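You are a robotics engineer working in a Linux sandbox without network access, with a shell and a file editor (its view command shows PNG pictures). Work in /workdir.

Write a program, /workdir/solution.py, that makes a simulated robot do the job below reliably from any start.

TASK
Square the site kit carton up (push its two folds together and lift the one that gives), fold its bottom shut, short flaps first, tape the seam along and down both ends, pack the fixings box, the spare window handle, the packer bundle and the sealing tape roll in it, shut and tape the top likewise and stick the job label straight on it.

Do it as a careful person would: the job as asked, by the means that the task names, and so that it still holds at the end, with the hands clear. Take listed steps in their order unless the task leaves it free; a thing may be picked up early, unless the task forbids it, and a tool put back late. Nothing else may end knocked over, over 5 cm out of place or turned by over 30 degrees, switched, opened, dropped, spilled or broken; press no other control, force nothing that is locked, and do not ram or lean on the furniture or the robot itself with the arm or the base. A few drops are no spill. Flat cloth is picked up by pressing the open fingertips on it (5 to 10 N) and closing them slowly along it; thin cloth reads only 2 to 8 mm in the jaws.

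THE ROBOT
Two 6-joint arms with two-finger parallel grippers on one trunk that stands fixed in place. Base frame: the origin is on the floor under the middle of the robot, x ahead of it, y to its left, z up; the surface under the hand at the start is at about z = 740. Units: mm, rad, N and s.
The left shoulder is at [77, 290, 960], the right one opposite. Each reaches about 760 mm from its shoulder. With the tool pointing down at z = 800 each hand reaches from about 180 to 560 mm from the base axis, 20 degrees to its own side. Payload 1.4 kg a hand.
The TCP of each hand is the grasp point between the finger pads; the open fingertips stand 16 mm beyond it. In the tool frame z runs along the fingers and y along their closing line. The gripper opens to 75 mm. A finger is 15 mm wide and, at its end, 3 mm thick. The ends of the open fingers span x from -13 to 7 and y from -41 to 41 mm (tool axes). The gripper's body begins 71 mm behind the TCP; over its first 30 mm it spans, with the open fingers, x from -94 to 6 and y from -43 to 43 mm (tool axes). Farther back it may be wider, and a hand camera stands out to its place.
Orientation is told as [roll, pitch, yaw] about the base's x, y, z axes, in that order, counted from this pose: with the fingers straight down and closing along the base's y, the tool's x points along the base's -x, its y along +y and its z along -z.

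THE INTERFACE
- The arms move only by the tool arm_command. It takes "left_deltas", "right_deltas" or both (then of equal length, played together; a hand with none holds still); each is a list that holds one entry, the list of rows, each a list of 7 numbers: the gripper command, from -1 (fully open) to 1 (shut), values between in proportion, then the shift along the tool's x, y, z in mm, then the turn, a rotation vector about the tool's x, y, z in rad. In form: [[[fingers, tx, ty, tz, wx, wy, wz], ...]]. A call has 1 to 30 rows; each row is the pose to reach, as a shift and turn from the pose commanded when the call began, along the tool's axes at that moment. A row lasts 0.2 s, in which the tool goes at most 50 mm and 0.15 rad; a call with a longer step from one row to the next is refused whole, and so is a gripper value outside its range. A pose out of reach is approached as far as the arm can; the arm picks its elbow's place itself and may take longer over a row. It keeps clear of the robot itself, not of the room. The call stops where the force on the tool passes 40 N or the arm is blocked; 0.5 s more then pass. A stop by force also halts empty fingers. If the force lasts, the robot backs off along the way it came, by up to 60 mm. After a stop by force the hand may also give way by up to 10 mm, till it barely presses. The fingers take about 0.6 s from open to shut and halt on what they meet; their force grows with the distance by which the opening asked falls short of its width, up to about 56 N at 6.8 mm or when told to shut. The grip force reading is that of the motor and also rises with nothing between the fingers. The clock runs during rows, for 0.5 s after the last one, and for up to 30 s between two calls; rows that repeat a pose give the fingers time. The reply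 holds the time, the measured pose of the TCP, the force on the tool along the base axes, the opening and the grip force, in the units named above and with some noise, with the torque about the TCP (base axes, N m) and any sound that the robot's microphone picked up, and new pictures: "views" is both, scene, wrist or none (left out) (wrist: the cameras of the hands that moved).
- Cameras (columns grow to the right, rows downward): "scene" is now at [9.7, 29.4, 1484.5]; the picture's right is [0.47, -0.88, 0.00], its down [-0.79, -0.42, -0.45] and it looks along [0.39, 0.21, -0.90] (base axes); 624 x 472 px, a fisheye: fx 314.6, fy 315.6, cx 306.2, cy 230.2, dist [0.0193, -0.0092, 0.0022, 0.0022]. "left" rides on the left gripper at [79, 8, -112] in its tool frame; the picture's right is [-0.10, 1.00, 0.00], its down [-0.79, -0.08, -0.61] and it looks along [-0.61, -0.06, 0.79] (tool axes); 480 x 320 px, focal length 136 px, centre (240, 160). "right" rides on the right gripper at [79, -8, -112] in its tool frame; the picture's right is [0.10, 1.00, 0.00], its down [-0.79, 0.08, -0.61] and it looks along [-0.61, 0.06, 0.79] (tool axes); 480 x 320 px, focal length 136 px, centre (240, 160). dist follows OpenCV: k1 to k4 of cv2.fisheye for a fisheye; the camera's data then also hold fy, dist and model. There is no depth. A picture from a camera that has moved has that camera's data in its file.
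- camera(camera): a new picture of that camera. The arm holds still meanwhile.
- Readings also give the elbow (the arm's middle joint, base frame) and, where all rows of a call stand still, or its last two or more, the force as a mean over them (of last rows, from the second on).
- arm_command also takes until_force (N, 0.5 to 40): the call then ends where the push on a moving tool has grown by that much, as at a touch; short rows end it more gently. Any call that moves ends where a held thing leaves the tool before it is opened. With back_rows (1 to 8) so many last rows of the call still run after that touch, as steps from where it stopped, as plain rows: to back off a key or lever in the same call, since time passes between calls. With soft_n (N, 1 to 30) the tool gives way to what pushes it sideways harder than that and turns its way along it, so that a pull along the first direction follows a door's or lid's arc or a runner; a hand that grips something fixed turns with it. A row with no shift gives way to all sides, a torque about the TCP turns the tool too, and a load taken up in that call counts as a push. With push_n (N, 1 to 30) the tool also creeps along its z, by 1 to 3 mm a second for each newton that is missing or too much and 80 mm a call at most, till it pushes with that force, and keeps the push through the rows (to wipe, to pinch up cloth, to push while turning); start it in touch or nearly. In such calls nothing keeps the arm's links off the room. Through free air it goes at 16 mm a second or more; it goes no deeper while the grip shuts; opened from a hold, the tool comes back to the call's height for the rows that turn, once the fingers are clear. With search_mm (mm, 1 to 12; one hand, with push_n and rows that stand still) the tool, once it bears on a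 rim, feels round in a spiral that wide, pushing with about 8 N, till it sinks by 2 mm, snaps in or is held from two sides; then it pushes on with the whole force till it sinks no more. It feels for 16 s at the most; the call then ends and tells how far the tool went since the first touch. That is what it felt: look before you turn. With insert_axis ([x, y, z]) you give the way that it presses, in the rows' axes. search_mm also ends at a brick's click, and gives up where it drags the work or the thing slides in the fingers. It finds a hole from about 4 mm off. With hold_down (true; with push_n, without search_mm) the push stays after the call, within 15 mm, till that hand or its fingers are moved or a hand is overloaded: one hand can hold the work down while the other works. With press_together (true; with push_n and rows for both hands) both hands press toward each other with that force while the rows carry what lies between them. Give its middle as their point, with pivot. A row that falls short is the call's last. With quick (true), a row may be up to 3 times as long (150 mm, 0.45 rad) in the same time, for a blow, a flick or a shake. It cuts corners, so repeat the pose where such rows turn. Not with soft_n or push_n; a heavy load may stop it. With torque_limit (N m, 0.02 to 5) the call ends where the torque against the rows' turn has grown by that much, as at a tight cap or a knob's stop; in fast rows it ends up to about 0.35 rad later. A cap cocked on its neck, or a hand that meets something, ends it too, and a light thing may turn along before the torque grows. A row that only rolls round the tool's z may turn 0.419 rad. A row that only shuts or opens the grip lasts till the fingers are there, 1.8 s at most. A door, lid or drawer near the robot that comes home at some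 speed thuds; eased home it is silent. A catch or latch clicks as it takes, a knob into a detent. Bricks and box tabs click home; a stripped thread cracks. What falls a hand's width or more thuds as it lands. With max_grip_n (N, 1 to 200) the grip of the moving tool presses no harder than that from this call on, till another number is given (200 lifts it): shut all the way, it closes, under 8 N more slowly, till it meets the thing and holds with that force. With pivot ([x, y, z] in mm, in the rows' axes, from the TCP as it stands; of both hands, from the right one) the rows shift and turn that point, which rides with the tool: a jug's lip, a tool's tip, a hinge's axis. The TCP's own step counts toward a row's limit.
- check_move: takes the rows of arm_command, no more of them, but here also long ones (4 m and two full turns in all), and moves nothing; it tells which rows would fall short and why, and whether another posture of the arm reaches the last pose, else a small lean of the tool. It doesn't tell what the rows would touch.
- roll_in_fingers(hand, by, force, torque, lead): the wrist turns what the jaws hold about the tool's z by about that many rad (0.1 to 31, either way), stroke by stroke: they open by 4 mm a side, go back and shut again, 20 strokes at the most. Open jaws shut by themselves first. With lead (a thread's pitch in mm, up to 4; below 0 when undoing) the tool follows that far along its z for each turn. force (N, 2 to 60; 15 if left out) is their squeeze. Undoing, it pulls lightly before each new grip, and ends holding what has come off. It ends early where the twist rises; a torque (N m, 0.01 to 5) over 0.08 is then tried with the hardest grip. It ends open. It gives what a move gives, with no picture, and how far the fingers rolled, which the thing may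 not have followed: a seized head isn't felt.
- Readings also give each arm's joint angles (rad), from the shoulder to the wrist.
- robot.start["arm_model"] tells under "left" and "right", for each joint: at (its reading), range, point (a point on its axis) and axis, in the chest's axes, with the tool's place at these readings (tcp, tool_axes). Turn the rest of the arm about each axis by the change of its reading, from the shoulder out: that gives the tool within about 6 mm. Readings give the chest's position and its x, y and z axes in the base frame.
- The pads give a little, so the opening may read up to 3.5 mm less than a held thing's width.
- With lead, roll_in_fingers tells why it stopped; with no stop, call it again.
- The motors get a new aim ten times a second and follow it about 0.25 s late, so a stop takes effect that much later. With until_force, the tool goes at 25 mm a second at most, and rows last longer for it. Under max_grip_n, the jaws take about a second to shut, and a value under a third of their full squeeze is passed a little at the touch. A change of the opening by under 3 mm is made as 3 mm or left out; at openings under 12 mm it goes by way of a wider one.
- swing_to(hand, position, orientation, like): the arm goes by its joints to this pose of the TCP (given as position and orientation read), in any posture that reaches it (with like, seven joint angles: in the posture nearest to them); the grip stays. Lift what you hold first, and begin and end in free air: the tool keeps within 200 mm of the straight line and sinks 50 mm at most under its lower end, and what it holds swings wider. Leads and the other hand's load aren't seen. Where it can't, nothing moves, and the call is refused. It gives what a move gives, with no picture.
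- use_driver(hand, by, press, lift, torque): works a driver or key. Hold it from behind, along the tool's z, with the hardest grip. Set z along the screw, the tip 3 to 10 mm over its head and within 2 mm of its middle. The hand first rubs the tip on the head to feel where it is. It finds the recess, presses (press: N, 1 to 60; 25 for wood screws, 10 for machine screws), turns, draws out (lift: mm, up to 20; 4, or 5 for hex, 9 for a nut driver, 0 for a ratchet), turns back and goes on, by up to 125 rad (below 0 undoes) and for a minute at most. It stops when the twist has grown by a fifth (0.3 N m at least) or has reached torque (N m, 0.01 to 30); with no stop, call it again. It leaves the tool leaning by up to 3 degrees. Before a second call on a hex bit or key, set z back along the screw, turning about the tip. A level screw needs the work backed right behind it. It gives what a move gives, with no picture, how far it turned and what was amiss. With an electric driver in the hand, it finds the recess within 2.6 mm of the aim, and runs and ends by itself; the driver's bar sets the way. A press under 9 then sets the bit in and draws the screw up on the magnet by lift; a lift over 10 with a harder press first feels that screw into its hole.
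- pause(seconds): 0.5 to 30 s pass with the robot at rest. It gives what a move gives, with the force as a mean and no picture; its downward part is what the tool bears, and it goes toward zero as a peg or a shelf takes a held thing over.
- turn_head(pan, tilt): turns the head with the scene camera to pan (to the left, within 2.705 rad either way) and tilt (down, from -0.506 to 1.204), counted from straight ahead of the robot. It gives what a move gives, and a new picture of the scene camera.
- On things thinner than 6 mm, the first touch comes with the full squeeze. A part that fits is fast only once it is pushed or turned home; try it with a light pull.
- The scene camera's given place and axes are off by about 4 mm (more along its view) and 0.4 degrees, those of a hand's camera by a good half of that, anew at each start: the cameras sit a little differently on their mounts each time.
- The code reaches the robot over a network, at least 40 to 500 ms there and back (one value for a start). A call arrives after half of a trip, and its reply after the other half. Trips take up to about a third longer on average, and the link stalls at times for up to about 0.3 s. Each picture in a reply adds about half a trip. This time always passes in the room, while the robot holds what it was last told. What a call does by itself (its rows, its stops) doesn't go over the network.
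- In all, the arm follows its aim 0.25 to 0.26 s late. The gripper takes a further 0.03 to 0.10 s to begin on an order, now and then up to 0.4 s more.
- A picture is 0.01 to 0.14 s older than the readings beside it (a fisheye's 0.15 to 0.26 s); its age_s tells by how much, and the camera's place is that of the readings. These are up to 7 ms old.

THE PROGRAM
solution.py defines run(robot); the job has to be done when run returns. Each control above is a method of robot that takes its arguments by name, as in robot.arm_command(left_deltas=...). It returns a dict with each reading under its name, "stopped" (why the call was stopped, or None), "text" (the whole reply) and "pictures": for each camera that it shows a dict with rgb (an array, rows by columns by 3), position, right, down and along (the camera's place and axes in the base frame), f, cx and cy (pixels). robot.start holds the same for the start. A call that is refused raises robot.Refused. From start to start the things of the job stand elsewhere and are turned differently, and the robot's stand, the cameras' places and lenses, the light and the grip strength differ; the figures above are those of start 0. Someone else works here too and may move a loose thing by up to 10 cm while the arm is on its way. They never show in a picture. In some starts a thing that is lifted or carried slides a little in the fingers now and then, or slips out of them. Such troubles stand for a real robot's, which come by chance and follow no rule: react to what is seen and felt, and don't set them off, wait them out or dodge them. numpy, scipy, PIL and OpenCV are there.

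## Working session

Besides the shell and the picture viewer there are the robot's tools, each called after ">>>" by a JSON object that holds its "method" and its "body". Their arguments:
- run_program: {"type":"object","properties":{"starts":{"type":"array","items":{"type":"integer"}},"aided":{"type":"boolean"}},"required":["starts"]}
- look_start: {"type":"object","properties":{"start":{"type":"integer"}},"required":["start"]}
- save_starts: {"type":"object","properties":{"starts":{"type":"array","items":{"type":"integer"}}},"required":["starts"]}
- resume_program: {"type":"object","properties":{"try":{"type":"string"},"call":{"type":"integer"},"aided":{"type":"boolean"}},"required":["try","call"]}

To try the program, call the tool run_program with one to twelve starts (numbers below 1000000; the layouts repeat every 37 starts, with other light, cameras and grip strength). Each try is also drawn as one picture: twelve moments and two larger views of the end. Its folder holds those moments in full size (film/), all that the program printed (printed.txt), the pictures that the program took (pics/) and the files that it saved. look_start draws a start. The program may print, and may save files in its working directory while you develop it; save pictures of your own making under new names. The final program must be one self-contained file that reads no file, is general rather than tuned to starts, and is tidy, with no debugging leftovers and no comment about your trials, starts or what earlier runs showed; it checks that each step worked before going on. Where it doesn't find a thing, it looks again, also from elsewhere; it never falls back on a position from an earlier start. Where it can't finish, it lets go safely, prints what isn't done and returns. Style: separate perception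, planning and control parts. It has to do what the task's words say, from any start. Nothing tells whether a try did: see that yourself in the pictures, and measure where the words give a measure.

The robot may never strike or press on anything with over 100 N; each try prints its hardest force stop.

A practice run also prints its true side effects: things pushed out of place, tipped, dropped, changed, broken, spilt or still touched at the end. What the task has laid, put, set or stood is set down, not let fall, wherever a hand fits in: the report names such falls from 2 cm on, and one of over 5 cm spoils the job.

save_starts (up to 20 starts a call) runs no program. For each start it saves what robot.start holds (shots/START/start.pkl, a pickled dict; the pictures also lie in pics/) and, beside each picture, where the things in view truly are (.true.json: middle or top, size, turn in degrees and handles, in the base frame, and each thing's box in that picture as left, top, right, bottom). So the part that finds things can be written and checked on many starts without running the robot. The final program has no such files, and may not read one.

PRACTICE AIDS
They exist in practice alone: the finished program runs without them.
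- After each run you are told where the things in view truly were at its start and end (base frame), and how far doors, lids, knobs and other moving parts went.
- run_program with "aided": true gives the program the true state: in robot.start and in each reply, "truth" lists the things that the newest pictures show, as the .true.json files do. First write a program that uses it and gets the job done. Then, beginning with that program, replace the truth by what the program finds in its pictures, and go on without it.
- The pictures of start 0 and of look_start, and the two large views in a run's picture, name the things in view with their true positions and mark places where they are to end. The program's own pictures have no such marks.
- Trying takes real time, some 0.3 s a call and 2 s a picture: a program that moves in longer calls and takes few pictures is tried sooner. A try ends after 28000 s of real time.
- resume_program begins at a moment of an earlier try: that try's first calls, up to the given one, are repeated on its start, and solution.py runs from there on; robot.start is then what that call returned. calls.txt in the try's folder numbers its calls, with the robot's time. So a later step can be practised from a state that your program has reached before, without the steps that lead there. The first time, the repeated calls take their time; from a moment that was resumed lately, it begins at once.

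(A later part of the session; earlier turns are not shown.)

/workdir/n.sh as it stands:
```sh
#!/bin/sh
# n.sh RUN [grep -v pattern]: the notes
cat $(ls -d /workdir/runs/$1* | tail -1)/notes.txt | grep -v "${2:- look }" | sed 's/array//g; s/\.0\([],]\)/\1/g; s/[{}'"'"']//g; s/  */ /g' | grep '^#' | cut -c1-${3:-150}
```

```bash
cd /workdir
echo 452; ./n.sh 087_start452 "xxxx" 260 | awk -F'[# ]' '$2>=590' | grep -vE "bend|follow|^ |^Trace" | cut -c1-200 | head -20; echo 445; ./n.sh 087_start445 "xxxx" 260 | awk -F'[# ]' '$2>=215 && $2<=385' | grep -vE " tape |^ |^Trace|bend" | cut -c1-200
```

```text
452
#592 grip sealing tape roll 51.90 [-0.6 0.3 -1.4]
#596 confirm carton [ 0.3 0.1 -0.2] [ 0.6 -0.5 2.2 -0.9] 0.99 89
#603 set 51.90 [-0.8 1. -1. ]
#605 == 11 pack the sealing tape roll cpu 1.04 clock 1519.50
#608 find carton 0 [339.9 44.7 -18.4] [ 0.9 -0.5 2.1 -1. ] 1.00 0.98 122 0
#608 look [(leaf, [819, -370, 0]), (cart, [340, 45, -18]), (labe, [552, -69, -12]), (tape, [367, -690, 23])]
#608 shift 1.05 [390 80 -24] (0, left: 65, right: 95)
#612 confirm carton [ 0.1 0.1 -0.1] [ 1. -0.4 2. -0.9] 0.98 122
#613 spread -4.92
#614 spread -5.04
#615 spread -6.14
#620 find carton 0 [388.6 79.4 -22.8] [ 0.7 -0.5 2.2 -0.7] 1.00 0.99 146 0
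#620 find carton 0 [345.4 53.2 -24.3] [ 0.8 -0.1 1.8 -1. ] 1.00 0.11 124 0
#620 look [(leaf, [819, -370, 0]), (cart, [389, 79, -23]), (labe, [551, -70, -12]), (tape, [367, -690, 23])]
#620 TROUBLE the left hand finds no free way
#622 find carton 0 [388.5 79.4 -22.8] [ 0.7 -0.4 2.3 -0.3] 1.00 0.99 146 0
#622 look [(leaf, [819, -370, 0]), (cart, [388, 79, -23]), (labe, [551, -70, -12]), (tape, [367, -690, 23])]
#622 TROUBLE the left hand finds no free way
#624 find carton 0 [388.6 79.4 -22.8] [ 0.5 -0.4 2.3 -0.2] 1.00 0.99 146 0
#624 look [(leaf, [819, -370, 0]), (cart, [389, 79, -23]), (labe, [551, -70, -12]), (tape, [367, -690, 23])]
445
#215 find carton 0 [411.9 -14.8 -90.6] [85. 85. -0.7 -0.2] 1.00 0.67 174 0
#215 find carton 130 [411.8 -14.9 -90.7] [85. 85. -0.6 -0.3] 0.7885849 0.68 174 0
#215 find carton 130 [412. -14.8 -90.7] [85. 85. -0.4 0.3] 0.79150486 0.69 172 0
#215 find carton 130 [411.8 -14.7 -91.2] [85. 85. -0.1 24.9] 0.79083097 0.66 176 0
#215 find carton 130 [411.7 -14.8 -91.2] [85. 85. -0.2 53. ] 0.794115 0.61 176 0
#215 find carton 130 [411.8 -14.8 -90.5] [85. 85. 25. 0.3] 0.8490736 0.61 165 0
#215 find carton 130 [411.7 -14.6 -91. ] [85. 85. 25. 25.] 0.851167 0.59 169 0
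#215 find carton 130 [411.6 -14.8 -90.9] [85. 85. 25. 53.] 0.84358835 0.53 169 0
#215 find carton 130 [411.8 -14.7 -90.3] [85. 85. 53.1 0.3] 0.88639057 0.50 199 0
#215 find carton 130 [411.8 -14.4 -90.7] [85. 85. 53.1 24.9] 0.8823272 0.47 202 0
#215 find carton 130 [411.7 -14.6 -90.5] [85. 85. 53.1 53. ] 0.87613714 0.41 204 0
#215 find carton 130 [411.8 -14.7 -90.7] [85. 85. 90. 90.] 0.87381494 0.49 188 -1
#215 find carton 660 [411.9 -14.9 -90.8] [85. 85. -0.6 -0.2] 0.78707504 0.69 174 0
#215 find carton 660 [412. -14.8 -90.9] [85. 85. -0.3 0.3] 0.78751963 0.70 172 0
#215 find carton 660 [411.8 -14.7 -91.3] [85. 85. -0.2 24.9] 0.7915653 0.66 176 0
#215 find carton 660 [396.7 -24.1 67.3] [85. 85. 0.1 53. ] 0.78709143 0.18 198 -1
#215 find carton 660 [411.8 -14.8 -90.5] [85. 85. 24.9 0.3] 0.852522 0.62 165 0
#215 find carton 660 [411.8 -14.6 -91. ] [85. 85. 25. 24.9] 0.8489521 0.59 169 0
#215 find carton 660 [411.7 -14.8 -91. ] [85. 85. 25. 53.] 0.843809 0.53 169 0
#215 find carton 660 [411.8 -14.7 -90.3] [85. 85. 53.1 0.3] 0.88616705 0.50 199 0
#215 find carton 660 [411.8 -14.4 -90.7] [85. 85. 53.1 24.9] 0.8721012 0.47 202 0
#215 find carton 660 [411.7 -14.6 -90.5] [85. 85. 53.1 53. ] 0.87668097 0.42 204 0
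#215 find carton 660 [411.8 -14.7 -90.8] [85. 85. 90. 90.] 0.86910427 0.51 188 -1
#215 look [(leaf, [747, -153, 0]), (cart, [412, -15, -91]), (tape, [506, -467, 4]), (labe, [606, 172, -18]), (fixi, [303, 404, 12]), (wind, [308, 335, 2]), (pack, [429, 403, 6]), (seal, [525, 400, 6])
#216 find carton 0 [411.9 -14.7 -90.5] [85. 85. -0.8 0.1] 1.00 0.69 172 0
#216 find carton 130 [411.9 -14.7 -90.5] [85. 85. -0.8 0.1] 0.80194986 0.69 172 0
#216 find carton 130 [412. -14.7 -90.6] [85. 85. -0.5 0.4] 0.80357206 0.69 172 0
#216 find carton 130 [411.9 -14.5 -91.1] [85. 85. -0.2 24.9] 0.79865855 0.66 176 0
#216 find carton 130 [411.7 -14.7 -91.2] [85. 85. -0.2 53. ] 0.7993847 0.61 176 0
#216 find carton 130 [411.8 -14.7 -90.4] [85. 85. 24.9 0.4] 0.86064464 0.64 165 0
#216 find carton 130 [411.8 -14.5 -91. ] [85. 85. 25. 24.9] 0.8552092 0.59 169 0
#216 find carton 130 [411.8 -14.7 -91. ] [85. 85. 25. 53.] 0.854277 0.54 169 0
#216 find carton 130 [411.9 -14.6 -90.3] [85. 85. 53.1 0.4] 0.889912 0.52 199 0
#216 find carton 130 [411.8 -14.3 -90.7] [85. 85. 53.1 24.9] 0.8875378 0.49 202 0
#216 find carton 130 [411.8 -14.4 -90.5] [85. 85. 53.1 53. ] 0.8812542 0.42 203 0
#216 find carton 130 [411.8 -14.6 -90.7] [85. 85. 90. 90.] 0.8840005 0.51 188 -1
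#216 find carton 660 [411.8 -14.8 -90.7] [85. 85. -0.7 0.1] 0.8008836 0.69 172 0
#216 find carton 660 [411.9 -14.8 -90.8] [85. 85. -0.3 0.4] 0.80174494 0.70 172 0
#216 find carton 660 [411.8 -14.5 -91.3] [85. 85. -0.1 24.9] 0.8014124 0.68 176 0
#216 find carton 660 [397. -24.7 68.1] [85. 85. 0.1 53. ] 0.7955992 0.19 198 -1
#216 find carton 660 [411.8 -14.7 -90.4] [85. 85. 24.9 0.4] 0.859465 0.64 165 0
#216 find carton 660 [411.8 -14.5 -91. ] [85. 85. 25. 24.9] 0.85722876 0.59 169 0
#216 find carton 660 [411.7 -14.7 -91. ] [85. 85. 25. 53.] 0.8512928 0.53 169 0
#216 find carton 660 [411.8 -14.6 -90.3] [85. 85. 53.1 0.4] 0.8947067 0.51 199 0
#216 find carton 660 [411.8 -14.3 -90.7] [85. 85. 53.1 24.9] 0.8798941 0.49 202 0
#216 find carton 660 [411.8 -14.4 -90.5] [85. 85. 53.1 53. ] 0.88490295 0.43 204 0
#216 find carton 660 [411.9 -14.6 -90.7] [85. 85. 90. 90.] 0.8775555 0.51 188 -1
#216 look [(leaf, [747, -153, 0]), (cart, [412, -15, -91]), (tape, [506, -467, 4]), (labe, [607, 173, -19]), (fixi, [303, 404, 12]), (wind, [308, 335, 2]), (pack, [429, 403, 6]), (seal, [525, 400, 6])
#216 shift 3.87 [420 -40 -19] (0, False)
#220 confirm carton [-0. 0.1 0.1] [85. 85. -0.6 0.4] 0.71 166
#227 pinch 3.20
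#229 follow left: [-2, 2, 4]
#231 follow left: [-2, 2, -7]
#233 find carton 0 [424.1 -35.6 -18.7] [85. 85. -0.6 0.1] 1.00 0.61 184 0
#233 find carton 0 [418.2 -30.9 -82.8] [85. 85. -0.7 0.1] 1.00 0.18 176 0
#233 find carton 130 [424. -35.6 -18.7] [85. 85. -0.6 0.1] 0.7602645 0.61 184 0
#233 find carton 130 [ 386.2 -28.6 -111.4] [85. 85. -0.7 0.1] 0.7155982 0.24 177 0
#233 find carton 130 [ 386.2 -28.6 -111.4] [85. 85. -0. 0.] 0.7176117 0.24 177 0
#233 find carton 130 [ 386.5 -27.9 -111.7] [85. 85. -0. 25.] 0.70918214 0.22 177 0
#233 find carton 130 [ 382.2 -38.4 -112. ] [85. 85. -0.1 53.2] 0.7130884 0.21 175 0
#233 find carton 130 [ 386.1 -29.1 -111. ] [85. 85. 24.9 0. ] 0.72945255 0.24 168 0
#233 find carton 130 [ 379. -47.1 -111.5] [85. 85. 25. 25.1] 0.72692645 0.18 170 0
#233 find carton 130 [ 382.3 -38.9 -111.2] [85. 85. 25.2 53.1] 0.72951233 0.21 165 0
#233 find carton 130 [423.2 -27.8 -80.6] [85. 85. 53.1 -0. ] 0.7252949 0.19 199 0
#233 find carton 130 [421.3 -35.7 -87.2] [85. 85. 53. 25.] 0.7249371 0.16 201 0
#233 find carton 130 [423.8 -29. -81.6] [85. 85. 52.9 53. ] 0.7247584 0.18 201 0
#233 find carton 130 [423.6 -31.9 -83.8] [85. 85. 90. 90.] 0.72877485 0.15 186 -1
#233 find carton 660 [ 399.5 -779.5 22.2] [85. 85. -0.7 0.1] 0.66386366 0.01 43 -1
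#233 find carton 660 [ 399.5 -779.5 22.2] [85. 85. -0.7 0.1] 0.66386366 0.01 43 -1
#233 find carton 660 [ 399.5 -779.5 22.2] [85. 85. 0. 0.] 0.66425437 0.01 44 -1
#233 find carton 660 [ 399.2 -779.4 22.1] [85. 85. 0. 25.] 0.6410638 0.01 44 -1
#233 find carton 660 [424.1 -35.3 -18.8] [85. 85. -0.2 53. ] 0.75616777 0.63 170 0
#233 find carton 660 [ 404.6 -783.1 22.8] [85. 85. 25. 0.] 0.6610087 0.07 48 -1
#233 find carton 660 [ 409.9 -784.6 -109.8] [85. 85. 24.9 25. ] 0.6407657 0.10 47 -1
#233 find carton 660 [ 418.6 -792.9 49.2] [85. 85. 25. 52.9] 0.6442573 0.11 45 -1
#233 find carton 660 [ 386. -29.3 -111.3] [85. 85. 53. 0.] 0.7259859 0.20 198 0
#233 find carton 660 [ 433.3 -791.3 -111.6] [85. 85. 53. 25.] 0.63760835 0.06 43 -1
#233 find carton 660 [423.8 -30.3 -82.6] [85. 85. 53.1 53. ] 0.72465914 0.16 202 0
#233 find carton 660 [ 399.6 -771.4 -90.9] [85. 85. 90. 90.] 0.6298946 0.01 43 1
#233 look [(leaf, [747, -153, 0]), (cart, [424, -35, -19]), (tape, [506, -467, 4]), (labe, [606, 173, -19]), (fixi, [303, 404, 12]), (wind, [308, 335, 3]), (pack, [429, 403, 6]), (seal, [525, 400, 6])
#236 confirm carton [ 0.4 -0.2 -0. ] [85. 85. -0.6 53. ] 0.70 145
#243 pinch 3.20
#244 follow left: [-2, 5, -6]
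#245 follow left: [-1, 3, -1]
#246 follow left: [0, 5, -6]
#247 follow left: [0, 3, -3]
#249 follow left: [1, 0, 8]
#251 find carton 0 [424.2 -33. -19.2] [85. 85. 22. 53.] 1.00 0.62 198 0
#251 find carton 130 [424. -32.9 -19.2] [85. 85. 22. 53.] 0.76493424 0.62 198 0
#251 find carton 130 [423.8 -32.6 -19.4] [85. 85. 0.1 -0. ] 0.73957044 0.46 182 0
#251 find carton 130 [423.2 -32.9 -19.1] [85. 85. 0.1 25. ] 0.7341994 0.45 176 0
#251 find carton 130 [423.4 -32.7 -19.2] [85. 85. 0.1 53. ] 0.73889065 0.46 170 0
#251 find carton 130 [424. -32.9 -19.3] [85. 85. 25. -0.] 0.7634713 0.60 209 0
#251 find carton 130 [423.9 -32.9 -19.3] [85. 85. 25. 25.] 0.7570502 0.61 203 0
#251 find carton 130 [424. -32.9 -19.2] [85. 85. 25. 53.] 0.76388115 0.62 196 0
#251 find carton 130 [424. -32.7 -19.4] [85. 85. 53. -0.] 0.76629096 0.63 203 0
#251 find carton 130 [424.2 -32.7 -19.4] [85. 85. 53. 25.] 0.7609209 0.63 197 0
#251 find carton 130 [424. -32.6 -19.4] [85. 85. 53. 53.] 0.76021767 0.64 191 0
#251 find carton 130 [424. -32.7 -19.3] [85. 85. 90. 90.] 0.7879716 0.59 165 -1
#251 find carton 660 [ 417.7 -787.4 50.1] [85. 85. 22. 52.8] 0.63511926 0.11 46 -1
#251 find carton 660 [ 398.5 -780.2 22.6] [85. 85. 0. 0.] 0.66120446 0.01 44 -1
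#251 find carton 660 [ 397.9 -780.3 22.4] [85. 85. 0. 25.] 0.6378299 0.03 45 -1
#251 find carton 660 [ 399.8 -783.7 -91. ] [85. 85. -0.1 53. ] 0.6294112 0.07 45 -1
#251 find carton 660 [ 404.6 -786.3 21.6] [85. 85. 25. 0.] 0.659702 0.05 46 -1
#251 find carton 660 [ 402.4 -787.8 21.6] [85. 85. 25. 25.] 0.63785404 0.04 45 -1
#251 find carton 660 [ 417.7 -787.4 50.1] [85. 85. 25. 52.8] 0.6337395 0.11 46 -1
#251 find carton 660 [ 422.4 -792. -0.2] [85. 85. 53. 0.] 0.65150166 0.04 43 -1
#251 find carton 660 [ 433.2 -792.3 -111.4] [85. 85. 53. 25.] 0.6302322 0.06 43 -1
#251 find carton 660 [ 418. -792.2 13.5] [85. 85. 53. 53.2] 0.62983793 0.10 47 -1
#251 find carton 660 [ 434.1 -769.4 0.1] [85. 85. 89.9 89.9] 0.621947 0.27 69 1
#251 look [(leaf, [747, -153, 0]), (cart, [424, -33, -19]), (tape, [506, -467, 4]), (labe, [607, 173, -19]), (fixi, [303, 404, 12]), (wind, [307, 335, 3]), (pack, [429, 402, 6]), (seal, [525, 400, 6])
#255 confirm carton [ 0.3 0.1 -0.1] [85. 85. 53. 53.] 0.64 156
#255 scores 0.70991355 0.70991355
#256 follow left: [-6, 0, 2], right: [-5, 2, 2]
#257 follow left: [-6, 0, 2], right: [-5, 1, -0]
#258 follow left: [-6, 1, -0], right: [-4, -0, -1]
#260 follow left: [-5, 3, -0], right: [-6, -1, -3]
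#261 follow left: [-5, 4, -1], right: [-6, -3, -3]
#262 follow left: [-4, 6, -1], right: [-6, -4, -4]
#264 follow left: [-4, 7, -1], right: [-5, -4, -1]
#266 follow left: [-0, -1, -10], right: [1, 1, -5]
#266 == 5 fold the bottom long flaps cpu 24.45 clock 737.00
#269 find carton 0 [423.3 -15.6 -14.4] [88. 88. 53.2 53. ] 1.00 0.06 220 -1
#269 find carton 130 [ 427.9 -154.5 -19.6] [88. 88. 52.8 53. ] 0.7758608 0.38 217 0
#269 find carton 130 [ 397.8 -141.1 -14. ] [88. 88. 1. 2.6] 0.7548467 0.36 176 0
#269 find carton 130 [ 388.8 -147.8 -17.4] [88. 88. -1.6 24.9] 0.75339717 0.34 205 0
#269 find carton 130 [ 389.4 -148.1 -17.5] [88. 88. -1.6 53. ] 0.755991 0.34 199 0
#269 find carton 130 [ 429.6 -144.7 -14.2] [88. 88. 24. -0.5] 0.7820293 0.74 203 0
#269 find carton 130 [ 427.6 -154.2 -19.4] [88. 88. 25. 25.] 0.7797458 0.38 229 0
#269 find carton 130 [ 427.1 -154.5 -19.6] [88. 88. 25. 53.] 0.7786203 0.37 223 0
#269 find carton 130 [ 429.9 -144.6 -14.3] [88. 88. 52.9 -0.6] 0.7846325 0.68 197 0
#269 find carton 130 [ 427.8 -154.3 -19.4] [88. 88. 52.8 25. ] 0.77672213 0.38 223 0
#269 find carton 130 [ 427.9 -154.5 -19.6] [88. 88. 52.8 53. ] 0.7758608 0.38 217 0
#269 find carton 130 [ 427. -153.7 -19.1] [88. 88. 90.1 90. ] 0.799768 0.42 163 -1
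#269 find carton 660 [ 428.5 -154.6 -19.6] [88. 88. 52.8 53. ] 0.75436294 0.38 215 0
#269 find carton 660 [ 430.2 -147.2 -14.8] [88. 88. 2.8 1.1] 0.7679039 0.67 178 0
#269 find carton 660 [ 426.4 -155.2 -19.1] [88. 88. 0.6 25. ] 0.7793129 0.49 202 0
#269 find carton 660 [ 426.3 -155.6 -19.3] [88. 88. 0.5 53. ] 0.7825104 0.48 196 0
#269 find carton 660 [ 429.8 -144.7 -14.2] [88. 88. 24. -0.5] 0.76215523 0.74 203 0
#269 find carton 660 [ 428.1 -154.4 -19.4] [88. 88. 25. 25.] 0.74879616 0.37 229 0
#269 find carton 660 [ 428. -154.6 -19.6] [88. 88. 25. 53.] 0.7553986 0.37 223 0
#269 find carton 660 [ 430.2 -144.7 -14.3] [88. 88. 52.9 -0.6] 0.76476103 0.68 197 0
#269 find carton 660 [ 428.5 -154.3 -19.4] [88. 88. 52.8 25. ] 0.7587029 0.37 222 0
#269 find carton 660 [ 428.5 -154.6 -19.6] [88. 88. 52.8 53. ] 0.75436294 0.38 215 0
#269 find carton 660 [ 427.9 -153.8 -19.1] [88. 88. 90.1 90. ] 0.77925 0.42 163 -1
#269 look [(leaf, [747, -153, 0]), (cart, [430, -145, -14]), (tape, [506, -467, 4]), (labe, [607, 173, -19]), (fixi, [303, 404, 12]), (wind, [307, 335, 3]), (pack, [429, 403, 6]), (seal, [525, 400, 6]
#270 taped 0.19 0.00 [88. 88. 24. -0.5]
#271 find carton 0 [ 430.3 -145. -14.2] [88. 88. 23.5 -0.5] 1.00 0.76 203 0
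#271 find carton 130 [ 429.6 -144.7 -14.3] [88. 88. 23.5 -0.5] 0.7637957 0.75 203 0
#271 find carton 130 [ 429.6 -146.9 -14.7] [88. 88. 2.9 1. ] 0.7620232 0.69 178 0
#271 find carton 130 [ 426.1 -156. -19.6] [88. 88. 0.6 24.9] 0.75718325 0.50 202 0
#271 find carton 130 [ 425.3 -156.1 -19.8] [88. 88. 0.5 53. ] 0.75790906 0.49 196 0
#271 find carton 130 [ 429.6 -144.7 -14.2] [88. 88. 23.9 -0.5] 0.7642335 0.75 203 0
#271 find carton 130 [ 427.9 -154.5 -19.5] [88. 88. 25. 25.] 0.7414595 0.38 229 0
#271 find carton 130 [ 427.9 -154.8 -19.6] [88. 88. 25. 53.] 0.7437686 0.37 223 0
#271 find carton 130 [ 429.9 -144.6 -14.3] [88. 88. 52.9 -0.6] 0.763101 0.69 197 0
#271 find carton 130 [ 428.7 -154.6 -19.5] [88. 88. 52.8 25. ] 0.74297464 0.39 221 0
#271 find carton 130 [ 428.1 -154.7 -19.6] [88. 88. 52.9 53. ] 0.74089485 0.38 217 0
#271 find carton 130 [ 427.6 -153.8 -19.1] [88. 88. 90.1 90. ] 0.76621586 0.42 163 -1
#271 find carton 660 [ 429.8 -144.8 -14.3] [88. 88. 23.4 -0.5] 0.7556195 0.75 203 0
#271 find carton 660 [ 430. -147.2 -14.8] [88. 88. 2.8 1.1] 0.7628849 0.68 178 0
#271 find carton 660 [ 425.4 -155.6 -19.5] [88. 88. 0.5 24.9] 0.77260363 0.50 202 0
#271 find carton 660 [ 425. -156. -19.8] [88. 88. 0.5 53. ] 0.7742628 0.48 196 0
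#271 find carton 660 [ 429.8 -144.8 -14.2] [88. 88. 23.9 -0.5] 0.7547527 0.75 203 0
#271 find carton 660 [ 427.2 -154.4 -19.5] [88. 88. 25. 24.9] 0.74696285 0.38 229 0
#271 find carton 660 [ 428.1 -154.7 -19.6] [88. 88. 25. 53.] 0.74881923 0.38 223 0
#271 find carton 660 [ 430.2 -144.7 -14.3] [88. 88. 52.9 -0.6] 0.76207703 0.70 197 0
#271 find carton 660 [ 427.8 -154.4 -19.5] [88. 88. 52.9 24.9] 0.75345236 0.39 223 0
#271 find carton 660 [ 428.7 -154.8 -19.6] [88. 88. 52.8 53. ] 0.74792814 0.39 215 0
#271 find carton 660 [ 427.6 -153.8 -19. ] [88. 88. 90.1 90. ] 0.7704873 0.42 163 -1
#271 look [(leaf, [747, -153, 0]), (cart, [430, -145, -14]), (tape, [506, -467, 4]), (labe, [606, 173, -19]), (fixi, [303, 404, 12]), (wind, [307, 335, 2]), (pack, [429, 402, 6]), (seal, [525, 400, 6]
#289 set 21.60 [-6.4 1.9 -0.2]
#293 find carton 0 [ 430.3 -145. -14.3] [88. 88. 23.2 -0.5] 1.00 0.76 203 0
#293 find carton 130 [ 429.6 -144.8 -14.3] [88. 88. 23.2 -0.5] 0.7636563 0.76 203 0
#293 find carton 130 [ 430.1 -147.4 -14.9] [88. 88. 2.7 1.2] 0.7613737 0.68 176 0
#293 find carton 130 [ 426. -155.3 -19.2] [88. 88. 0.5 24.9] 0.76231945 0.50 202 0
#293 find carton 130 [ 425.7 -155.4 -19.3] [88. 88. 0.5 53. ] 0.76084286 0.48 196 0
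#293 find carton 130 [ 429.7 -144.7 -14.2] [88. 88. 23.9 -0.5] 0.76384926 0.75 203 0
#293 find carton 130 [ 428.5 -154.7 -19.6] [88. 88. 25. 25.] 0.74294114 0.40 227 0
#293 find carton 130 [ 428.6 -154.9 -19.7] [88. 88. 25. 53.] 0.7396917 0.38 221 0
#293 find carton 130 [ 430.2 -144.7 -14.3] [88. 88. 52.9 -0.6] 0.76402843 0.70 197 0
#293 find carton 130 [ 429.1 -154.8 -19.6] [88. 88. 52.8 24.9] 0.73926127 0.40 220 0
#293 find carton 130 [ 429. -154.9 -19.7] [88. 88. 52.7 53. ] 0.7432489 0.38 215 0
#293 find carton 130 [ 427.9 -153.9 -19.1] [88. 88. 90.1 90. ] 0.7680942 0.42 163 -1
#293 find carton 660 [ 430. -145. -14.3] [88. 88. 23.2 -0.5] 0.7549688 0.76 203 0
#293 find carton 660 [ 430. -147.2 -14.8] [88. 88. 2.9 1.1] 0.7636405 0.69 178 0
#293 find carton 660 [ 426.3 -155.6 -19.4] [88. 88. 0.6 24.9] 0.7736952 0.52 202 0
#293 find carton 660 [ 425.3 -155.6 -19.5] [88. 88. 0.6 53. ] 0.7757209 0.48 196 0
#293 find carton 660 [ 429.9 -144.8 -14.2] [88. 88. 23.9 -0.5] 0.75470257 0.76 203 0
#293 find carton 660 [ 428.4 -154.7 -19.6] [88. 88. 25. 25.] 0.745501 0.39 228 0
#293 find carton 660 [ 428.2 -154.8 -19.7] [88. 88. 25. 53.] 0.74782133 0.39 223 0
#293 find carton 660 [ 429.8 -144.6 -14.2] [88. 88. 52.9 -0.6] 0.75880945 0.69 197 0
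#293 find carton 660 [ 428.8 -154.7 -19.6] [88. 88. 52.8 24.9] 0.750572 0.40 221 0
#293 find carton 660 [ 428.8 -154.8 -19.7] [88. 88. 52.8 53. ] 0.7486377 0.40 215 0
#293 find carton 660 [ 428.1 -153.8 -19.1] [88. 88. 90.1 90. ] 0.7706224 0.41 163 -1
#293 look [(leaf, [747, -153, 0]), (cart, [430, -145, -14]), (labe, [607, 173, -19]), (fixi, [303, 404, 12]), (wind, [308, 335, 2]), (pack, [429, 403, 6]), (seal, [525, 400, 6]), (tape, [483, -519, 47
#294 find carton 0 [ 430.2 -145. -14.3] [88. 88. 23.2 -0.5] 1.00 0.77 203 0
#294 find carton 130 [ 429.5 -144.8 -14.3] [88. 88. 23.1 -0.5] 0.7635644 0.76 203 0
#294 find carton 130 [ 429.5 -146.9 -14.7] [88. 88. 3. 0.9] 0.761229 0.69 178 0
#294 find carton 130 [ 425.9 -155.3 -19.1] [88. 88. 0.4 24.9] 0.7617408 0.50 202 0
#294 find carton 130 [ 425.5 -155.5 -19.2] [88. 88. 0.4 53. ] 0.7594046 0.47 196 0
#294 find carton 130 [ 429.5 -144.7 -14.2] [88. 88. 23.9 -0.5] 0.76387453 0.76 203 0
#294 find carton 130 [ 428.6 -154.5 -19.5] [88. 88. 25. 25.] 0.74363786 0.39 227 0
#294 find carton 130 [ 428.1 -154.6 -19.6] [88. 88. 25. 53.] 0.74044216 0.38 223 0
#294 find carton 130 [ 429.5 -144.5 -14.2] [88. 88. 52.9 -0.7] 0.76302135 0.69 197 0
#294 find carton 130 [ 428.7 -154.5 -19.6] [88. 88. 52.8 24.9] 0.74039197 0.40 221 0
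#294 find carton 130 [ 428.7 -154.7 -19.7] [88. 88. 52.8 53. ] 0.74515027 0.38 215 0
#294 find carton 130 [ 427.7 -153.8 -19.1] [88. 88. 90.1 90. ] 0.7694787 0.42 163 -1
#294 look [(leaf, [747, -153, 0]), (cart, [430, -145, -14]), (labe, [606, 173, -19]), (fixi, [303, 404, 12]), (wind, [307, 335, 2]), (pack, [429, 403, 6]), (seal, [525, 400, 6]), (tape, [483, -519, 48
#294 shift 2.98 [420 -40 -19] (0, left: 65, right: 65)
#299 confirm carton [ 0.7 -0. 0.1] [88. 88. 23.2 -0.5] 0.62 203
#299 scores 0.76510906 0.76510906
#300 follow left: [-5, -4, 6], right: [-1, 4, 0]
#300 spread -8.37
#301 follow left: [1, -5, -5], right: [0, 4, 4]
#301 spread -8.56
#302 follow left: [4, -4, -4], right: [1, 5, 5]
#302 spread -7.32
#303 follow left: [1, -4, 3], right: [0, 4, 6]
#304 follow left: [-1, 0, -1], right: [2, 1, -2]
#307 find carton 0 [425.2 -40.3 -19.1] [88. 88. 23.2 -0.5] 1.00 0.58 213 0
#307 find carton 0 [ 425.2 -157.7 -21.5] [88. 88. 23.2 -1.3] 1.00 0.04 203 0
#307 find carton 130 [425.5 -40.4 -19.1] [88. 88. 23.2 -0.5] 0.72144985 0.59 213 0
#307 find carton 130 [425.4 -40.4 -19. ] [88. 88. 23.2 -0.5] 0.6770584 0.59 213 0
#307 find carton 130 [426.6 -41. -19. ] [88. 88. 0.1 -0. ] 0.6898124 0.46 184 0
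#307 find carton 130 [426.1 -40.9 -18.9] [88. 88. 0.1 25. ] 0.69593203 0.46 177 0
#307 find carton 130 [426.1 -40.8 -18.9] [88. 88. 0.1 53. ] 0.69152147 0.47 169 0
#307 find carton 130 [425.3 -40.4 -19. ] [88. 88. 25. -0.] 0.6777752 0.59 211 0
#307 find carton 130 [425.8 -40.6 -19. ] [88. 88. 25. 25.] 0.683836 0.60 204 0
#307 find carton 130 [425.8 -40.6 -19. ] [88. 88. 25. 53.] 0.67858803 0.60 196 0
#307 find carton 130 [425.3 -40. -19.2] [88. 88. 53. -0.] 0.6747644 0.61 204 0
#307 find carton 130 [425.7 -40.2 -19.2] [88. 88. 53. 25.] 0.68001854 0.62 197 0
#307 find carton 130 [425.7 -40.2 -19.1] [88. 88. 53. 53.] 0.68039894 0.63 190 0
#307 find carton 130 [425.8 -40.4 -19. ] [88. 88. 90. 90.] 0.69917995 0.58 165 -1
#307 find carton 660 [ 403.9 -782.7 22.8] [88. 88. 23.1 -0.5] 0.6592369 0.07 45 -1
#307 find carton 660 [ 403.9 -782.7 22.8] [88. 88. 23.1 -0.5] 0.6592369 0.07 45 -1
#307 find carton 660 [ 399.5 -779.5 22. ] [88. 88. 0. 0.] 0.6632341 0.02 37 -1
#307 find carton 660 [ 403.5 -780.8 20.4] [88. 88. 0.1 25. ] 0.63933134 0.06 44 -1
#307 find carton 660 [ 420.4 -786.2 50.2] [88. 88. 0. 52.9] 0.63528115 0.11 39 -1
#307 find carton 660 [ 404.4 -783.1 22.9] [88. 88. 25. 0.] 0.6587758 0.07 45 -1
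#307 find carton 660 [ 410.1 -784.4 -110.1] [88. 88. 24.9 25. ] 0.63890153 0.10 42 -1
#307 find carton 660 [ 419.7 -790.9 50.4] [88. 88. 25. 52.9] 0.64111733 0.10 39 -1
#307 find carton 660 [ 424.2 -790.3 10.2] [88. 88. 53. 0.] 0.6597253 0.08 47 -1
#307 find carton 660 [ 434.1 -790.3 -111.4] [88. 88. 53. 25.] 0.63724184 0.08 38 -1
#307 find carton 660 [ 434.1 -790.3 -111.4] [88. 88. 53. 53.] 0.6358515 0.08 38 -1
#307 find carton 660 [ 424.4 -770.5 58.7] [88. 88. 90. 90.] 0.62500983 0.10 42 1
#309 find carton 660 [ 403.9 -746.7 -109.2] [88. 88. 23.1 -0.5] 0.5616888 0.15 48 -1
#309 find carton 660 [ 403.9 -746.7 -109.2] [88. 88. 23.1 -0.5] 0.5616888 0.15 48 -1
#309 find carton 660 [ 393.6 -738.9 -93.2] [88. 88. -0.3 0. ] 0.5578901 0.17 46 -1
#309 find carton 660 [ 388.6 -745.2 -40.2] [88. 88. -0. 25.] 0.5637081 0.05 44 -1
#309 find carton 660 [ 409.4 -742.7 46.8] [88. 88. 0. 52.8] 0.5758588 0.07 39 -1
#309 find carton 660 [ 406.3 -746.1 -109.3] [88. 88. 24.8 0. ] 0.5620777 0.15 48 -1
#309 find carton 660 [ 399.8 -751.5 -38.1] [88. 88. 25. 25.] 0.5641939 0.07 42 -1
#309 find carton 660 [ 396.2 -733.7 -30.6] [88. 88. 25. 53.] 0.58114755 0.06 46 -1
#309 find carton 660 [ 397.1 -737.2 -109.8] [88. 88. 53. 0.] 0.56558335 0.02 44 -1
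#309 find carton 660 [ 403.7 -733.8 -31.1] [88. 88. 52.9 25. ] 0.57681835 0.17 52 -1
#309 find carton 660 [ 403.7 -733.8 -31.1] [88. 88. 52.9 53. ] 0.594548 0.17 52 -1
#309 find carton 660 [ 414.7 -765.9 -21.3] [88. 88. 89.9 90. ] 0.5921854 0.16 47 1
#309 look [(leaf, [747, -153, 0]), (cart, [426, -40, -19]), (labe, [606, 173, -18]), (fixi, [303, 404, 12]), (wind, [308, 335, 2]), (pack, [429, 403, 6]), (seal, [525, 400, 6]), (tape, [483, -519, 47]
#325 confirm carton [-4.4 4.2 -5.8] [88. 88. 53. 25.1] 0.11 140
#325 scores 0.51029134 0.72171724
#325 TROUBLE the carton has been moved
#334 set 21.60 [-5. -1.7 0.5]
#338 find carton 0 [421.3 -36.8 -25.1] [88. 88. 53. 25.] 1.00 0.09 196 0
#338 find carton 130 [391.7 -98. -23.9] [88. 88. 52.9 24.9] 0.766605 0.76 232 0
#338 find carton 130 [390.5 -98.4 -23.8] [88. 88. 0. 0.9] 0.74125415 0.62 214 0
#338 find carton 130 [390.9 -99. -23.7] [88. 88. 0. 25.] 0.72759026 0.60 210 0
#338 find carton 130 [390.8 -99.4 -23.8] [88. 88. 0. 52.9] 0.7326131 0.59 205 0
#338 find carton 130 [390.9 -96.4 -23.5] [88. 88. 24.9 -0.5] 0.7861954 0.74 210 0
#338 find carton 130 [391.7 -98. -23.8] [88. 88. 25. 24.9] 0.76622516 0.74 238 0
#338 find carton 130 [392.1 -98.3 -23.9] [88. 88. 25. 52.9] 0.7694045 0.73 233 0
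#338 find carton 130 [391.3 -96.2 -23.4] [88. 88. 52.9 -0.6] 0.7856798 0.73 206 0
#338 find carton 130 [391.7 -98. -23.9] [88. 88. 52.9 24.9] 0.76660407 0.75 232 0
#338 find carton 130 [392.2 -98.3 -24. ] [88. 88. 52.9 52.9] 0.769046 0.74 226 0
#338 find carton 130 [389.6 -96.9 -24. ] [88. 88. 90. 90.4] 0.80168295 0.73 168 -1
#338 find carton 660 [391.7 -97.9 -23.8] [88. 88. 52.9 24.9] 0.7625583 0.75 233 0
#338 find carton 660 [390.5 -98.3 -23.8] [88. 88. 0. 0.8] 0.7692477 0.62 214 0
#338 find carton 660 [390.9 -99. -23.7] [88. 88. 0. 25.] 0.7603785 0.59 210 0
#338 find carton 660 [391. -99.5 -23.8] [88. 88. 0. 52.9] 0.7577852 0.60 205 0
#338 find carton 660 [390.7 -96.2 -23.5] [88. 88. 24.9 -0.5] 0.78477675 0.74 210 0
#338 find carton 660 [391.7 -98. -23.7] [88. 88. 25. 24.9] 0.7591705 0.74 237 0
#338 find carton 660 [392. -98.3 -23.9] [88. 88. 25. 52.9] 0.7608351 0.73 232 0
#338 find carton 660 [391.3 -96.2 -23.4] [88. 88. 52.9 -0.6] 0.78952616 0.73 205 0
#338 find carton 660 [391.7 -97.9 -23.8] [88. 88. 52.9 24.9] 0.76210237 0.75 233 0
#338 find carton 660 [392.2 -98.3 -23.9] [88. 88. 52.9 52.9] 0.757908 0.74 226 0
#338 find carton 660 [389.5 -96.9 -23.9] [88. 88. 90. 90.4] 0.7994095 0.73 168 -1
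#338 look [(leaf, [747, -153, 0]), (cart, [391, -96, -24]), (labe, [607, 173, -19]), (fixi, [303, 404, 12]), (wind, [308, 335, 2]), (pack, [429, 403, 6]), (seal, [525, 400, 6]), (tape, [478, -521, 49]
#339 taped 0.10 0.00 [88. 88. 24.9 -0.5]
#340 find carton 0 [390.9 -96.4 -23.6] [88. 88. 24.9 -0.5] 1.00 0.73 210 0
#340 find carton 130 [390.7 -96.3 -23.6] [88. 88. 24.9 -0.5] 0.80232525 0.74 210 0
#340 find carton 130 [390.7 -98.4 -24. ] [88. 88. 0. 0.8] 0.77102786 0.63 214 0
#340 find carton 130 [391. -99. -23.8] [88. 88. 0. 25.] 0.75831366 0.60 210 0
#340 find carton 130 [391.1 -99.5 -23.9] [88. 88. 0. 52.9] 0.75304586 0.59 205 0
#340 find carton 130 [390.6 -96.3 -23.6] [88. 88. 25. -0.4] 0.80331105 0.74 210 0
#340 find carton 130 [391. -97.6 -23.8] [88. 88. 25. 24.9] 0.78122205 0.75 237 0
#340 find carton 130 [391.7 -98.1 -23.9] [88. 88. 25. 52.9] 0.78149796 0.73 234 0
#340 find carton 130 [391. -96.1 -23.5] [88. 88. 52.9 -0.6] 0.80286103 0.74 205 0
#340 find carton 130 [391.5 -97.7 -23.9] [88. 88. 52.9 24.9] 0.7808778 0.76 233 0
#340 find carton 130 [391.9 -98.2 -24. ] [88. 88. 52.9 52.9] 0.78086644 0.74 227 0
#340 find carton 130 [389.6 -96.8 -24. ] [88. 88. 90.1 90.3] 0.8173469 0.74 168 -1
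#340 find carton 660 [390.6 -96.2 -23.6] [88. 88. 24.9 -0.5] 0.78521985 0.73 210 0
#340 find carton 660 [390.5 -98.3 -23.9] [88. 88. 0. 0.8] 0.7719857 0.62 214 0
#340 find carton 660 [391.1 -99. -23.8] [88. 88. 0. 25.] 0.7625023 0.60 210 0
#340 find carton 660 [391.3 -99.6 -23.9] [88. 88. 0. 52.9] 0.75973475 0.58 204 0
#340 find carton 660 [390.6 -96.3 -23.6] [88. 88. 25. -0.4] 0.7853759 0.73 210 0
#340 find carton 660 [391.5 -97.8 -23.8] [88. 88. 25. 24.9] 0.761444 0.75 238 0
#340 find carton 660 [391.8 -98.1 -23.9] [88. 88. 25. 52.9] 0.76213884 0.73 234 0
#340 find carton 660 [390.9 -96.1 -23.5] [88. 88. 52.9 -0.6] 0.7925643 0.74 205 0
#340 find carton 660 [391.6 -97.8 -23.9] [88. 88. 52.9 24.9] 0.7642046 0.76 233 0
#340 find carton 660 [391.9 -98.1 -24. ] [88. 88. 52.9 52.9] 0.7585902 0.74 227 0
#340 find carton 660 [389.5 -96.8 -24. ] [88. 88. 90. 90.3] 0.8001796 0.73 168 -1
#340 look [(leaf, [747, -153, 0]), (cart, [391, -96, -24]), (labe, [607, 173, -19]), (fixi, [303, 404, 12]), (wind, [308, 335, 2]), (pack, [429, 403, 6]), (seal, [525, 400, 6]), (tape, [477, -521, 49]
#341 find carton 0 [390.8 -96.2 -23.5] [88. 88. 24.6 -0.5] 1.00 0.73 211 0
#341 find carton 130 [390.7 -96.1 -23.5] [88. 88. 24.6 -0.5] 0.80188596 0.73 211 0
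#341 find carton 130 [390.4 -98.2 -23.8] [88. 88. 0. 0.9] 0.7681236 0.63 214 0
#341 find carton 130 [390.8 -98.9 -23.8] [88. 88. 0. 25.] 0.7565896 0.59 210 0
#341 find carton 130 [391. -99.5 -23.9] [88. 88. 0. 52.9] 0.75202906 0.59 205 0
#341 find carton 130 [390.6 -96.1 -23.5] [88. 88. 24.7 -0.5] 0.8031956 0.73 211 0
#341 find carton 130 [391. -97.5 -23.8] [88. 88. 24.8 24.9] 0.7815343 0.75 238 0
#341 find carton 130 [391.6 -98.1 -24. ] [88. 88. 24.9 52.9] 0.78164613 0.73 234 0
#341 find carton 130 [390.9 -96. -23.5] [88. 88. 52.9 -0.7] 0.8024252 0.74 205 0
#341 find carton 130 [391.5 -97.8 -24. ] [88. 88. 52.9 24.9] 0.7804431 0.75 232 0
#341 find carton 130 [391.9 -98.3 -24.1] [88. 88. 52.9 52.9] 0.78179026 0.74 227 0
#341 find carton 130 [389.5 -96.8 -24. ] [88. 88. 90. 90.3] 0.8183386 0.73 168 -1
#341 find carton 660 [390.4 -96. -23.5] [88. 88. 24.6 -0.5] 0.78482485 0.73 211 0
#341 find carton 660 [390.2 -98.1 -23.8] [88. 88. 0. 0.9] 0.76886624 0.63 214 0
#341 find carton 660 [390.9 -98.9 -23.9] [88. 88. 0. 25.] 0.7626778 0.59 210 0
#341 find carton 660 [390.9 -99.4 -23.8] [88. 88. 0. 52.9] 0.75837016 0.58 205 0
#341 find carton 660 [390.7 -96.2 -23.5] [88. 88. 24.7 -0.5] 0.78511953 0.73 211 0
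#341 find carton 660 [391.3 -97.7 -23.8] [88. 88. 24.8 24.9] 0.7603177 0.75 238 0
#341 find carton 660 [391.8 -98.2 -23.9] [88. 88. 24.9 52.9] 0.76167166 0.73 234 0
#341 find carton 660 [391.1 -96.1 -23.5] [88. 88. 52.9 -0.7] 0.7892739 0.74 205 0
#341 find carton 660 [391.4 -97.7 -23.9] [88. 88. 52.9 24.9] 0.77359027 0.75 232 0
#341 find carton 660 [392.1 -98.2 -24. ] [88. 88. 52.9 52.9] 0.7591946 0.74 226 0
#341 find carton 660 [389.6 -96.8 -23.9] [88. 88. 90. 90.3] 0.80125475 0.73 168 -1
#341 look [(leaf, [747, -153, 0]), (cart, [391, -96, -23]), (labe, [606, 173, -19]), (fixi, [303, 404, 12]), (wind, [308, 335, 2]), (pack, [429, 403, 6]), (seal, [525, 400, 6]), (tape, [477, -522, 49]
#357 confirm carton [ 2.2 -1. 0. ] [88. 88. 24.6 -0.6] 0.88 141
#359 follow left: [-48, 58, -78]
#360 find carton 0 [405.2 -75.1 -26.9] [90. 90. 90. 90.] 1.00 0.33 133 -1
#360 find carton 50 [361.7 -51.1 -29. ] [90. 90. 90.1 90. ] 0.50803554 0.77 88 -1
#381 TROUBLE the right hand feels nothing where it should
```

```bash
cd /workdir; ./n.sh 087_start453 "xxxx" 260 | grep -E "look|==|TROUBLE|grip|set|caught|shift" | cut -c1-250 | head -60
```

```text
#29 == 0 find the things cpu 6.05 clock 75.10
#30 look [(leaf, [824, -181, 6]), (cart, [544, -176, -129]), (tape, [529, -556, -12]), (labe, [559, 103, -7]), (fixi, [412, 96, -100]), (wind, [607, -20, -2]), (pack, [318, 181, -107]), (seal, [406, 261, -0])]
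#35 TROUBLE the fixings box has been moved
#39 look [(leaf, [824, -181, 6]), (cart, [544, -176, -129]), (tape, [529, -556, -12]), (labe, [559, 103, -7]), (fixi, [348, 32, -100]), (wind, [606, -20, -2]), (pack, [318, 181, -107]), (seal, [406, 261, -0])]
#49 grip fixings box 49.40 [-0.3 0. -1.8]
#58 set 49.40 [-1. -0.3 -0.3]
#62 look [(leaf, [824, -181, 6]), (cart, [544, -176, -129]), (tape, [529, -556, -12]), (labe, [559, 103, -7]), (wind, [607, -20, -2]), (pack, [318, 181, -107]), (seal, [406, 261, -0]), (fixi, [336, 386, 9])]
#75 grip window handle 15.40 [ 3.5 -1.2 0.5]
#85 set 15.40 [-8.3 0.3 0.9]
#89 look [(leaf, [824, -181, 6]), (cart, [544, -176, -129]), (tape, [529, -556, -12]), (labe, [559, 103, -7]), (pack, [318, 181, -107]), (seal, [406, 261, -0]), (fixi, [336, 386, 9]), (wind, [532, 400, 6])]
#100 grip packer bundle 28.30 [-0.8 1. -1.6]
#108 set 28.30 [ 0.3 -0.5 2.7]
#112 look [(leaf, [824, -181, 6]), (cart, [544, -176, -129]), (tape, [529, -556, -12]), (labe, [559, 103, -7]), (seal, [406, 261, -0]), (fixi, [336, 386, 9]), (wind, [532, 400, 6]), (pack, [321, 314, 1])]
#112 == 1 make room cpu 4.22 clock 246.50
#113 look [(leaf, [824, -181, 6]), (cart, [544, -176, -129]), (tape, [529, -556, -12]), (labe, [559, 103, -7]), (seal, [406, 261, -0]), (fixi, [336, 386, 9]), (wind, [532, 400, 6]), (pack, [320, 314, 1])]
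#131 look [(leaf, [824, -181, 6]), (cart, [427, -169, -90]), (tape, [529, -556, -12]), (labe, [559, 103, -7]), (seal, [406, 261, -0]), (fixi, [336, 386, 9]), (wind, [532, 400, 6]), (pack, [320, 314, 1])]
#147 look [(leaf, [824, -181, 6]), (cart, [417, -128, -88]), (tape, [529, -556, -12]), (labe, [620, 95, 173]), (seal, [406, 261, -0]), (fixi, [336, 386, 9]), (wind, [532, 400, 6]), (pack, [320, 314, 1])]
#147 == 2 square the carton up cpu 3.56 clock 373.70
#148 look [(leaf, [824, -181, 6]), (cart, [418, -130, -88]), (tape, [529, -556, -12]), (labe, [620, 95, 173]), (seal, [406, 261, -0]), (fixi, [336, 386, 9]), (wind, [532, 400, 6]), (pack, [320, 314, 1])]
#148 shift 1.58 [405 -20 -90] (24, False)
#170 look [(leaf, [824, -181, 6]), (cart, [404, -21, -90]), (tape, [529, -556, -12]), (labe, [620, 95, 173]), (seal, [406, 261, -0]), (fixi, [336, 386, 9]), (wind, [532, 400, 6]), (pack, [320, 314, 1])]
#170 == 3 turn its bottom up cpu 1.37 clock 439.50
#171 look [(leaf, [824, -181, 6]), (cart, [404, -21, -90]), (tape, [529, -556, -12]), (labe, [620, 95, 173]), (seal, [406, 261, -0]), (fixi, [336, 386, 9]), (wind, [532, 400, 6]), (pack, [320, 314, 1])]
#196 == 4 fold the bottom short flaps cpu 0.97 clock 512.30
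#199 look [(leaf, [824, -181, 6]), (cart, [404, -21, -89]), (tape, [529, -556, -12]), (labe, [620, 95, 173]), (seal, [406, 261, -0]), (fixi, [336, 386, 9]), (wind, [532, 400, 6]), (pack, [320, 314, 1])]
#200 look [(leaf, [824, -181, 6]), (cart, [404, -21, -89]), (tape, [529, -556, -12]), (labe, [620, 95, 173]), (seal, [406, 261, -0]), (fixi, [336, 386, 9]), (wind, [532, 400, 6]), (pack, [320, 314, 1])]
#200 shift 2.19 [420 -40 -19] (0, False)
#217 look [(leaf, [824, -181, 6]), (cart, [416, -37, -19]), (tape, [529, -556, -12]), (labe, [620, 95, 173]), (seal, [406, 261, -0]), (fixi, [336, 386, 9]), (wind, [532, 400, 6]), (pack, [320, 314, 1])]
#236 look [(leaf, [824, -181, 6]), (cart, [416, -36, -19]), (tape, [529, -556, -12]), (labe, [620, 95, -187]), (seal, [406, 261, -0]), (fixi, [336, 386, 9]), (wind, [532, 400, 6]), (pack, [321, 314, 1])]
#256 look [(leaf, [824, -181, 6]), (cart, [414, -35, -19]), (tape, [529, -556, -12]), (labe, [620, 95, -187]), (seal, [406, 261, -0]), (fixi, [336, 386, 9]), (wind, [532, 400, 6]), (pack, [320, 314, 1])]
#274 == 5 fold the bottom long flaps cpu 13.72 clock 722.80
#277 look [(leaf, [824, -181, 6]), (cart, [415, -34, -19]), (tape, [529, -556, -12]), (labe, [620, 95, -187]), (seal, [406, 261, -0]), (fixi, [336, 386, 9]), (wind, [532, 400, 6]), (pack, [320, 314, 1])]
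#279 look [(leaf, [824, -181, 6]), (cart, [415, -34, -19]), (tape, [529, -556, -12]), (labe, [620, 95, -187]), (seal, [406, 261, -0]), (fixi, [336, 386, 9]), (wind, [532, 400, 6]), (pack, [320, 314, 1])]
#289 grip tape gun 21.80 [-1.4 0.3 -1.3]
#298 set 21.80 [-5.1 2.4 0.6]
#302 look [(leaf, [824, -181, 6]), (cart, [415, -34, -19]), (labe, [620, 95, -187]), (seal, [406, 261, -0]), (fixi, [336, 386, 9]), (wind, [532, 400, 6]), (pack, [320, 314, 1]), (tape, [454, -573, 41])]
#303 look [(leaf, [824, -181, 6]), (cart, [415, -34, -19]), (labe, [620, 95, -187]), (seal, [406, 261, -0]), (fixi, [336, 386, 9]), (wind, [532, 400, 6]), (pack, [320, 314, 1]), (tape, [454, -573, 41])]
#314 grip tape gun 21.80 [ 0.7 0.8 -1.7]
#444 set 21.80 [-8.1 -1.8 0.8]
#448 look [(leaf, [824, -181, 6]), (cart, [421, -41, -16]), (labe, [620, 95, 173]), (seal, [406, 261, -0]), (fixi, [336, 386, 9]), (wind, [532, 400, 6]), (pack, [320, 314, 1]), (tape, [448, -574, 43])]
#449 == 6 tape the bottom cpu 5.39 clock 1051.20
#450 look [(leaf, [824, -181, 6]), (cart, [422, -41, -16]), (labe, [620, 95, 173]), (seal, [406, 261, -0]), (fixi, [336, 386, 9]), (wind, [532, 400, 6]), (pack, [320, 314, 1]), (tape, [447, -574, 44])]
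#450 shift 1.42 [450 -60 -12] (0, left: 65, right: 65)
#462 look [(leaf, [824, -181, 6]), (cart, [451, -62, -11]), (labe, [620, 95, 173]), (seal, [406, 261, -0]), (fixi, [336, 386, 9]), (wind, [532, 400, 6]), (pack, [320, 314, 1]), (tape, [447, -575, 44])]
#462 shift 1.32 [420 -40 -12] (60, left: 30, right: 45)
#473 look [(leaf, [824, -181, 6]), (cart, [346, -28, -9]), (labe, [620, 95, -187]), (seal, [406, 261, -0]), (fixi, [336, 386, 9]), (wind, [532, 400, 6]), (pack, [320, 314, 1]), (tape, [447, -575, 44])]
#473 shift 0.94 [375 0 -10] (60, left: 45, right: 75)
#484 look [(leaf, [824, -181, 6]), (cart, [373, 0, -9]), (labe, [620, 95, -187]), (seal, [406, 261, -0]), (fixi, [336, 386, 9]), (wind, [532, 400, 6]), (pack, [320, 314, 1]), (tape, [447, -575, 44])]
#484 == 7 turn it upright cpu 5.15 clock 1169.40
#485 look [(leaf, [824, -181, 6]), (cart, [373, 1, -9]), (labe, [620, 95, -187]), (seal, [406, 261, -0]), (fixi, [336, 386, 9]), (wind, [532, 400, 6]), (pack, [320, 314, 1]), (tape, [447, -574, 44])]
#486 look [(leaf, [824, -181, 6]), (cart, [373, 1, -10]), (labe, [620, 95, -187]), (seal, [406, 261, -0]), (fixi, [333, 387, 8]), (wind, [532, 400, 6]), (pack, [320, 314, 1]), (tape, [447, -574, 44])]
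#496 grip fixings box 49.20 [-1.4 -0.1 -1.1]
#507 set 49.20 [-4.2 3.5 -1.5]
#509 == 8 pack the fixings box cpu 1.41 clock 1220.60
#512 look [(leaf, [824, -181, 6]), (cart, [374, 1, -10]), (labe, [620, 95, -187]), (seal, [406, 261, -0]), (wind, [532, 400, 6]), (pack, [320, 314, 1]), (tape, [447, -575, 44])]
#513 look [(leaf, [824, -181, 6]), (cart, [374, 1, -10]), (labe, [620, 95, -187]), (seal, [406, 261, -0]), (wind, [383, -913, 11]), (pack, [320, 314, 1]), (tape, [447, -574, 44])]
#513 TROUBLE no way is found to pack the window handle
#515 look [(leaf, [824, -181, 6]), (cart, [374, 1, -10]), (labe, [620, 95, -187]), (seal, [406, 261, -0]), (wind, [383, -913, 11]), (pack, [320, 314, 1]), (tape, [447, -574, 44])]
#516 look [(leaf, [824, -181, 6]), (cart, [374, 1, -10]), (labe, [620, 95, -187]), (seal, [406, 261, -0]), (wind, [381, -915, 11]), (pack, [321, 314, 1]), (tape, [447, -575, 44])]
#516 TROUBLE no way is found to pack the window handle
```

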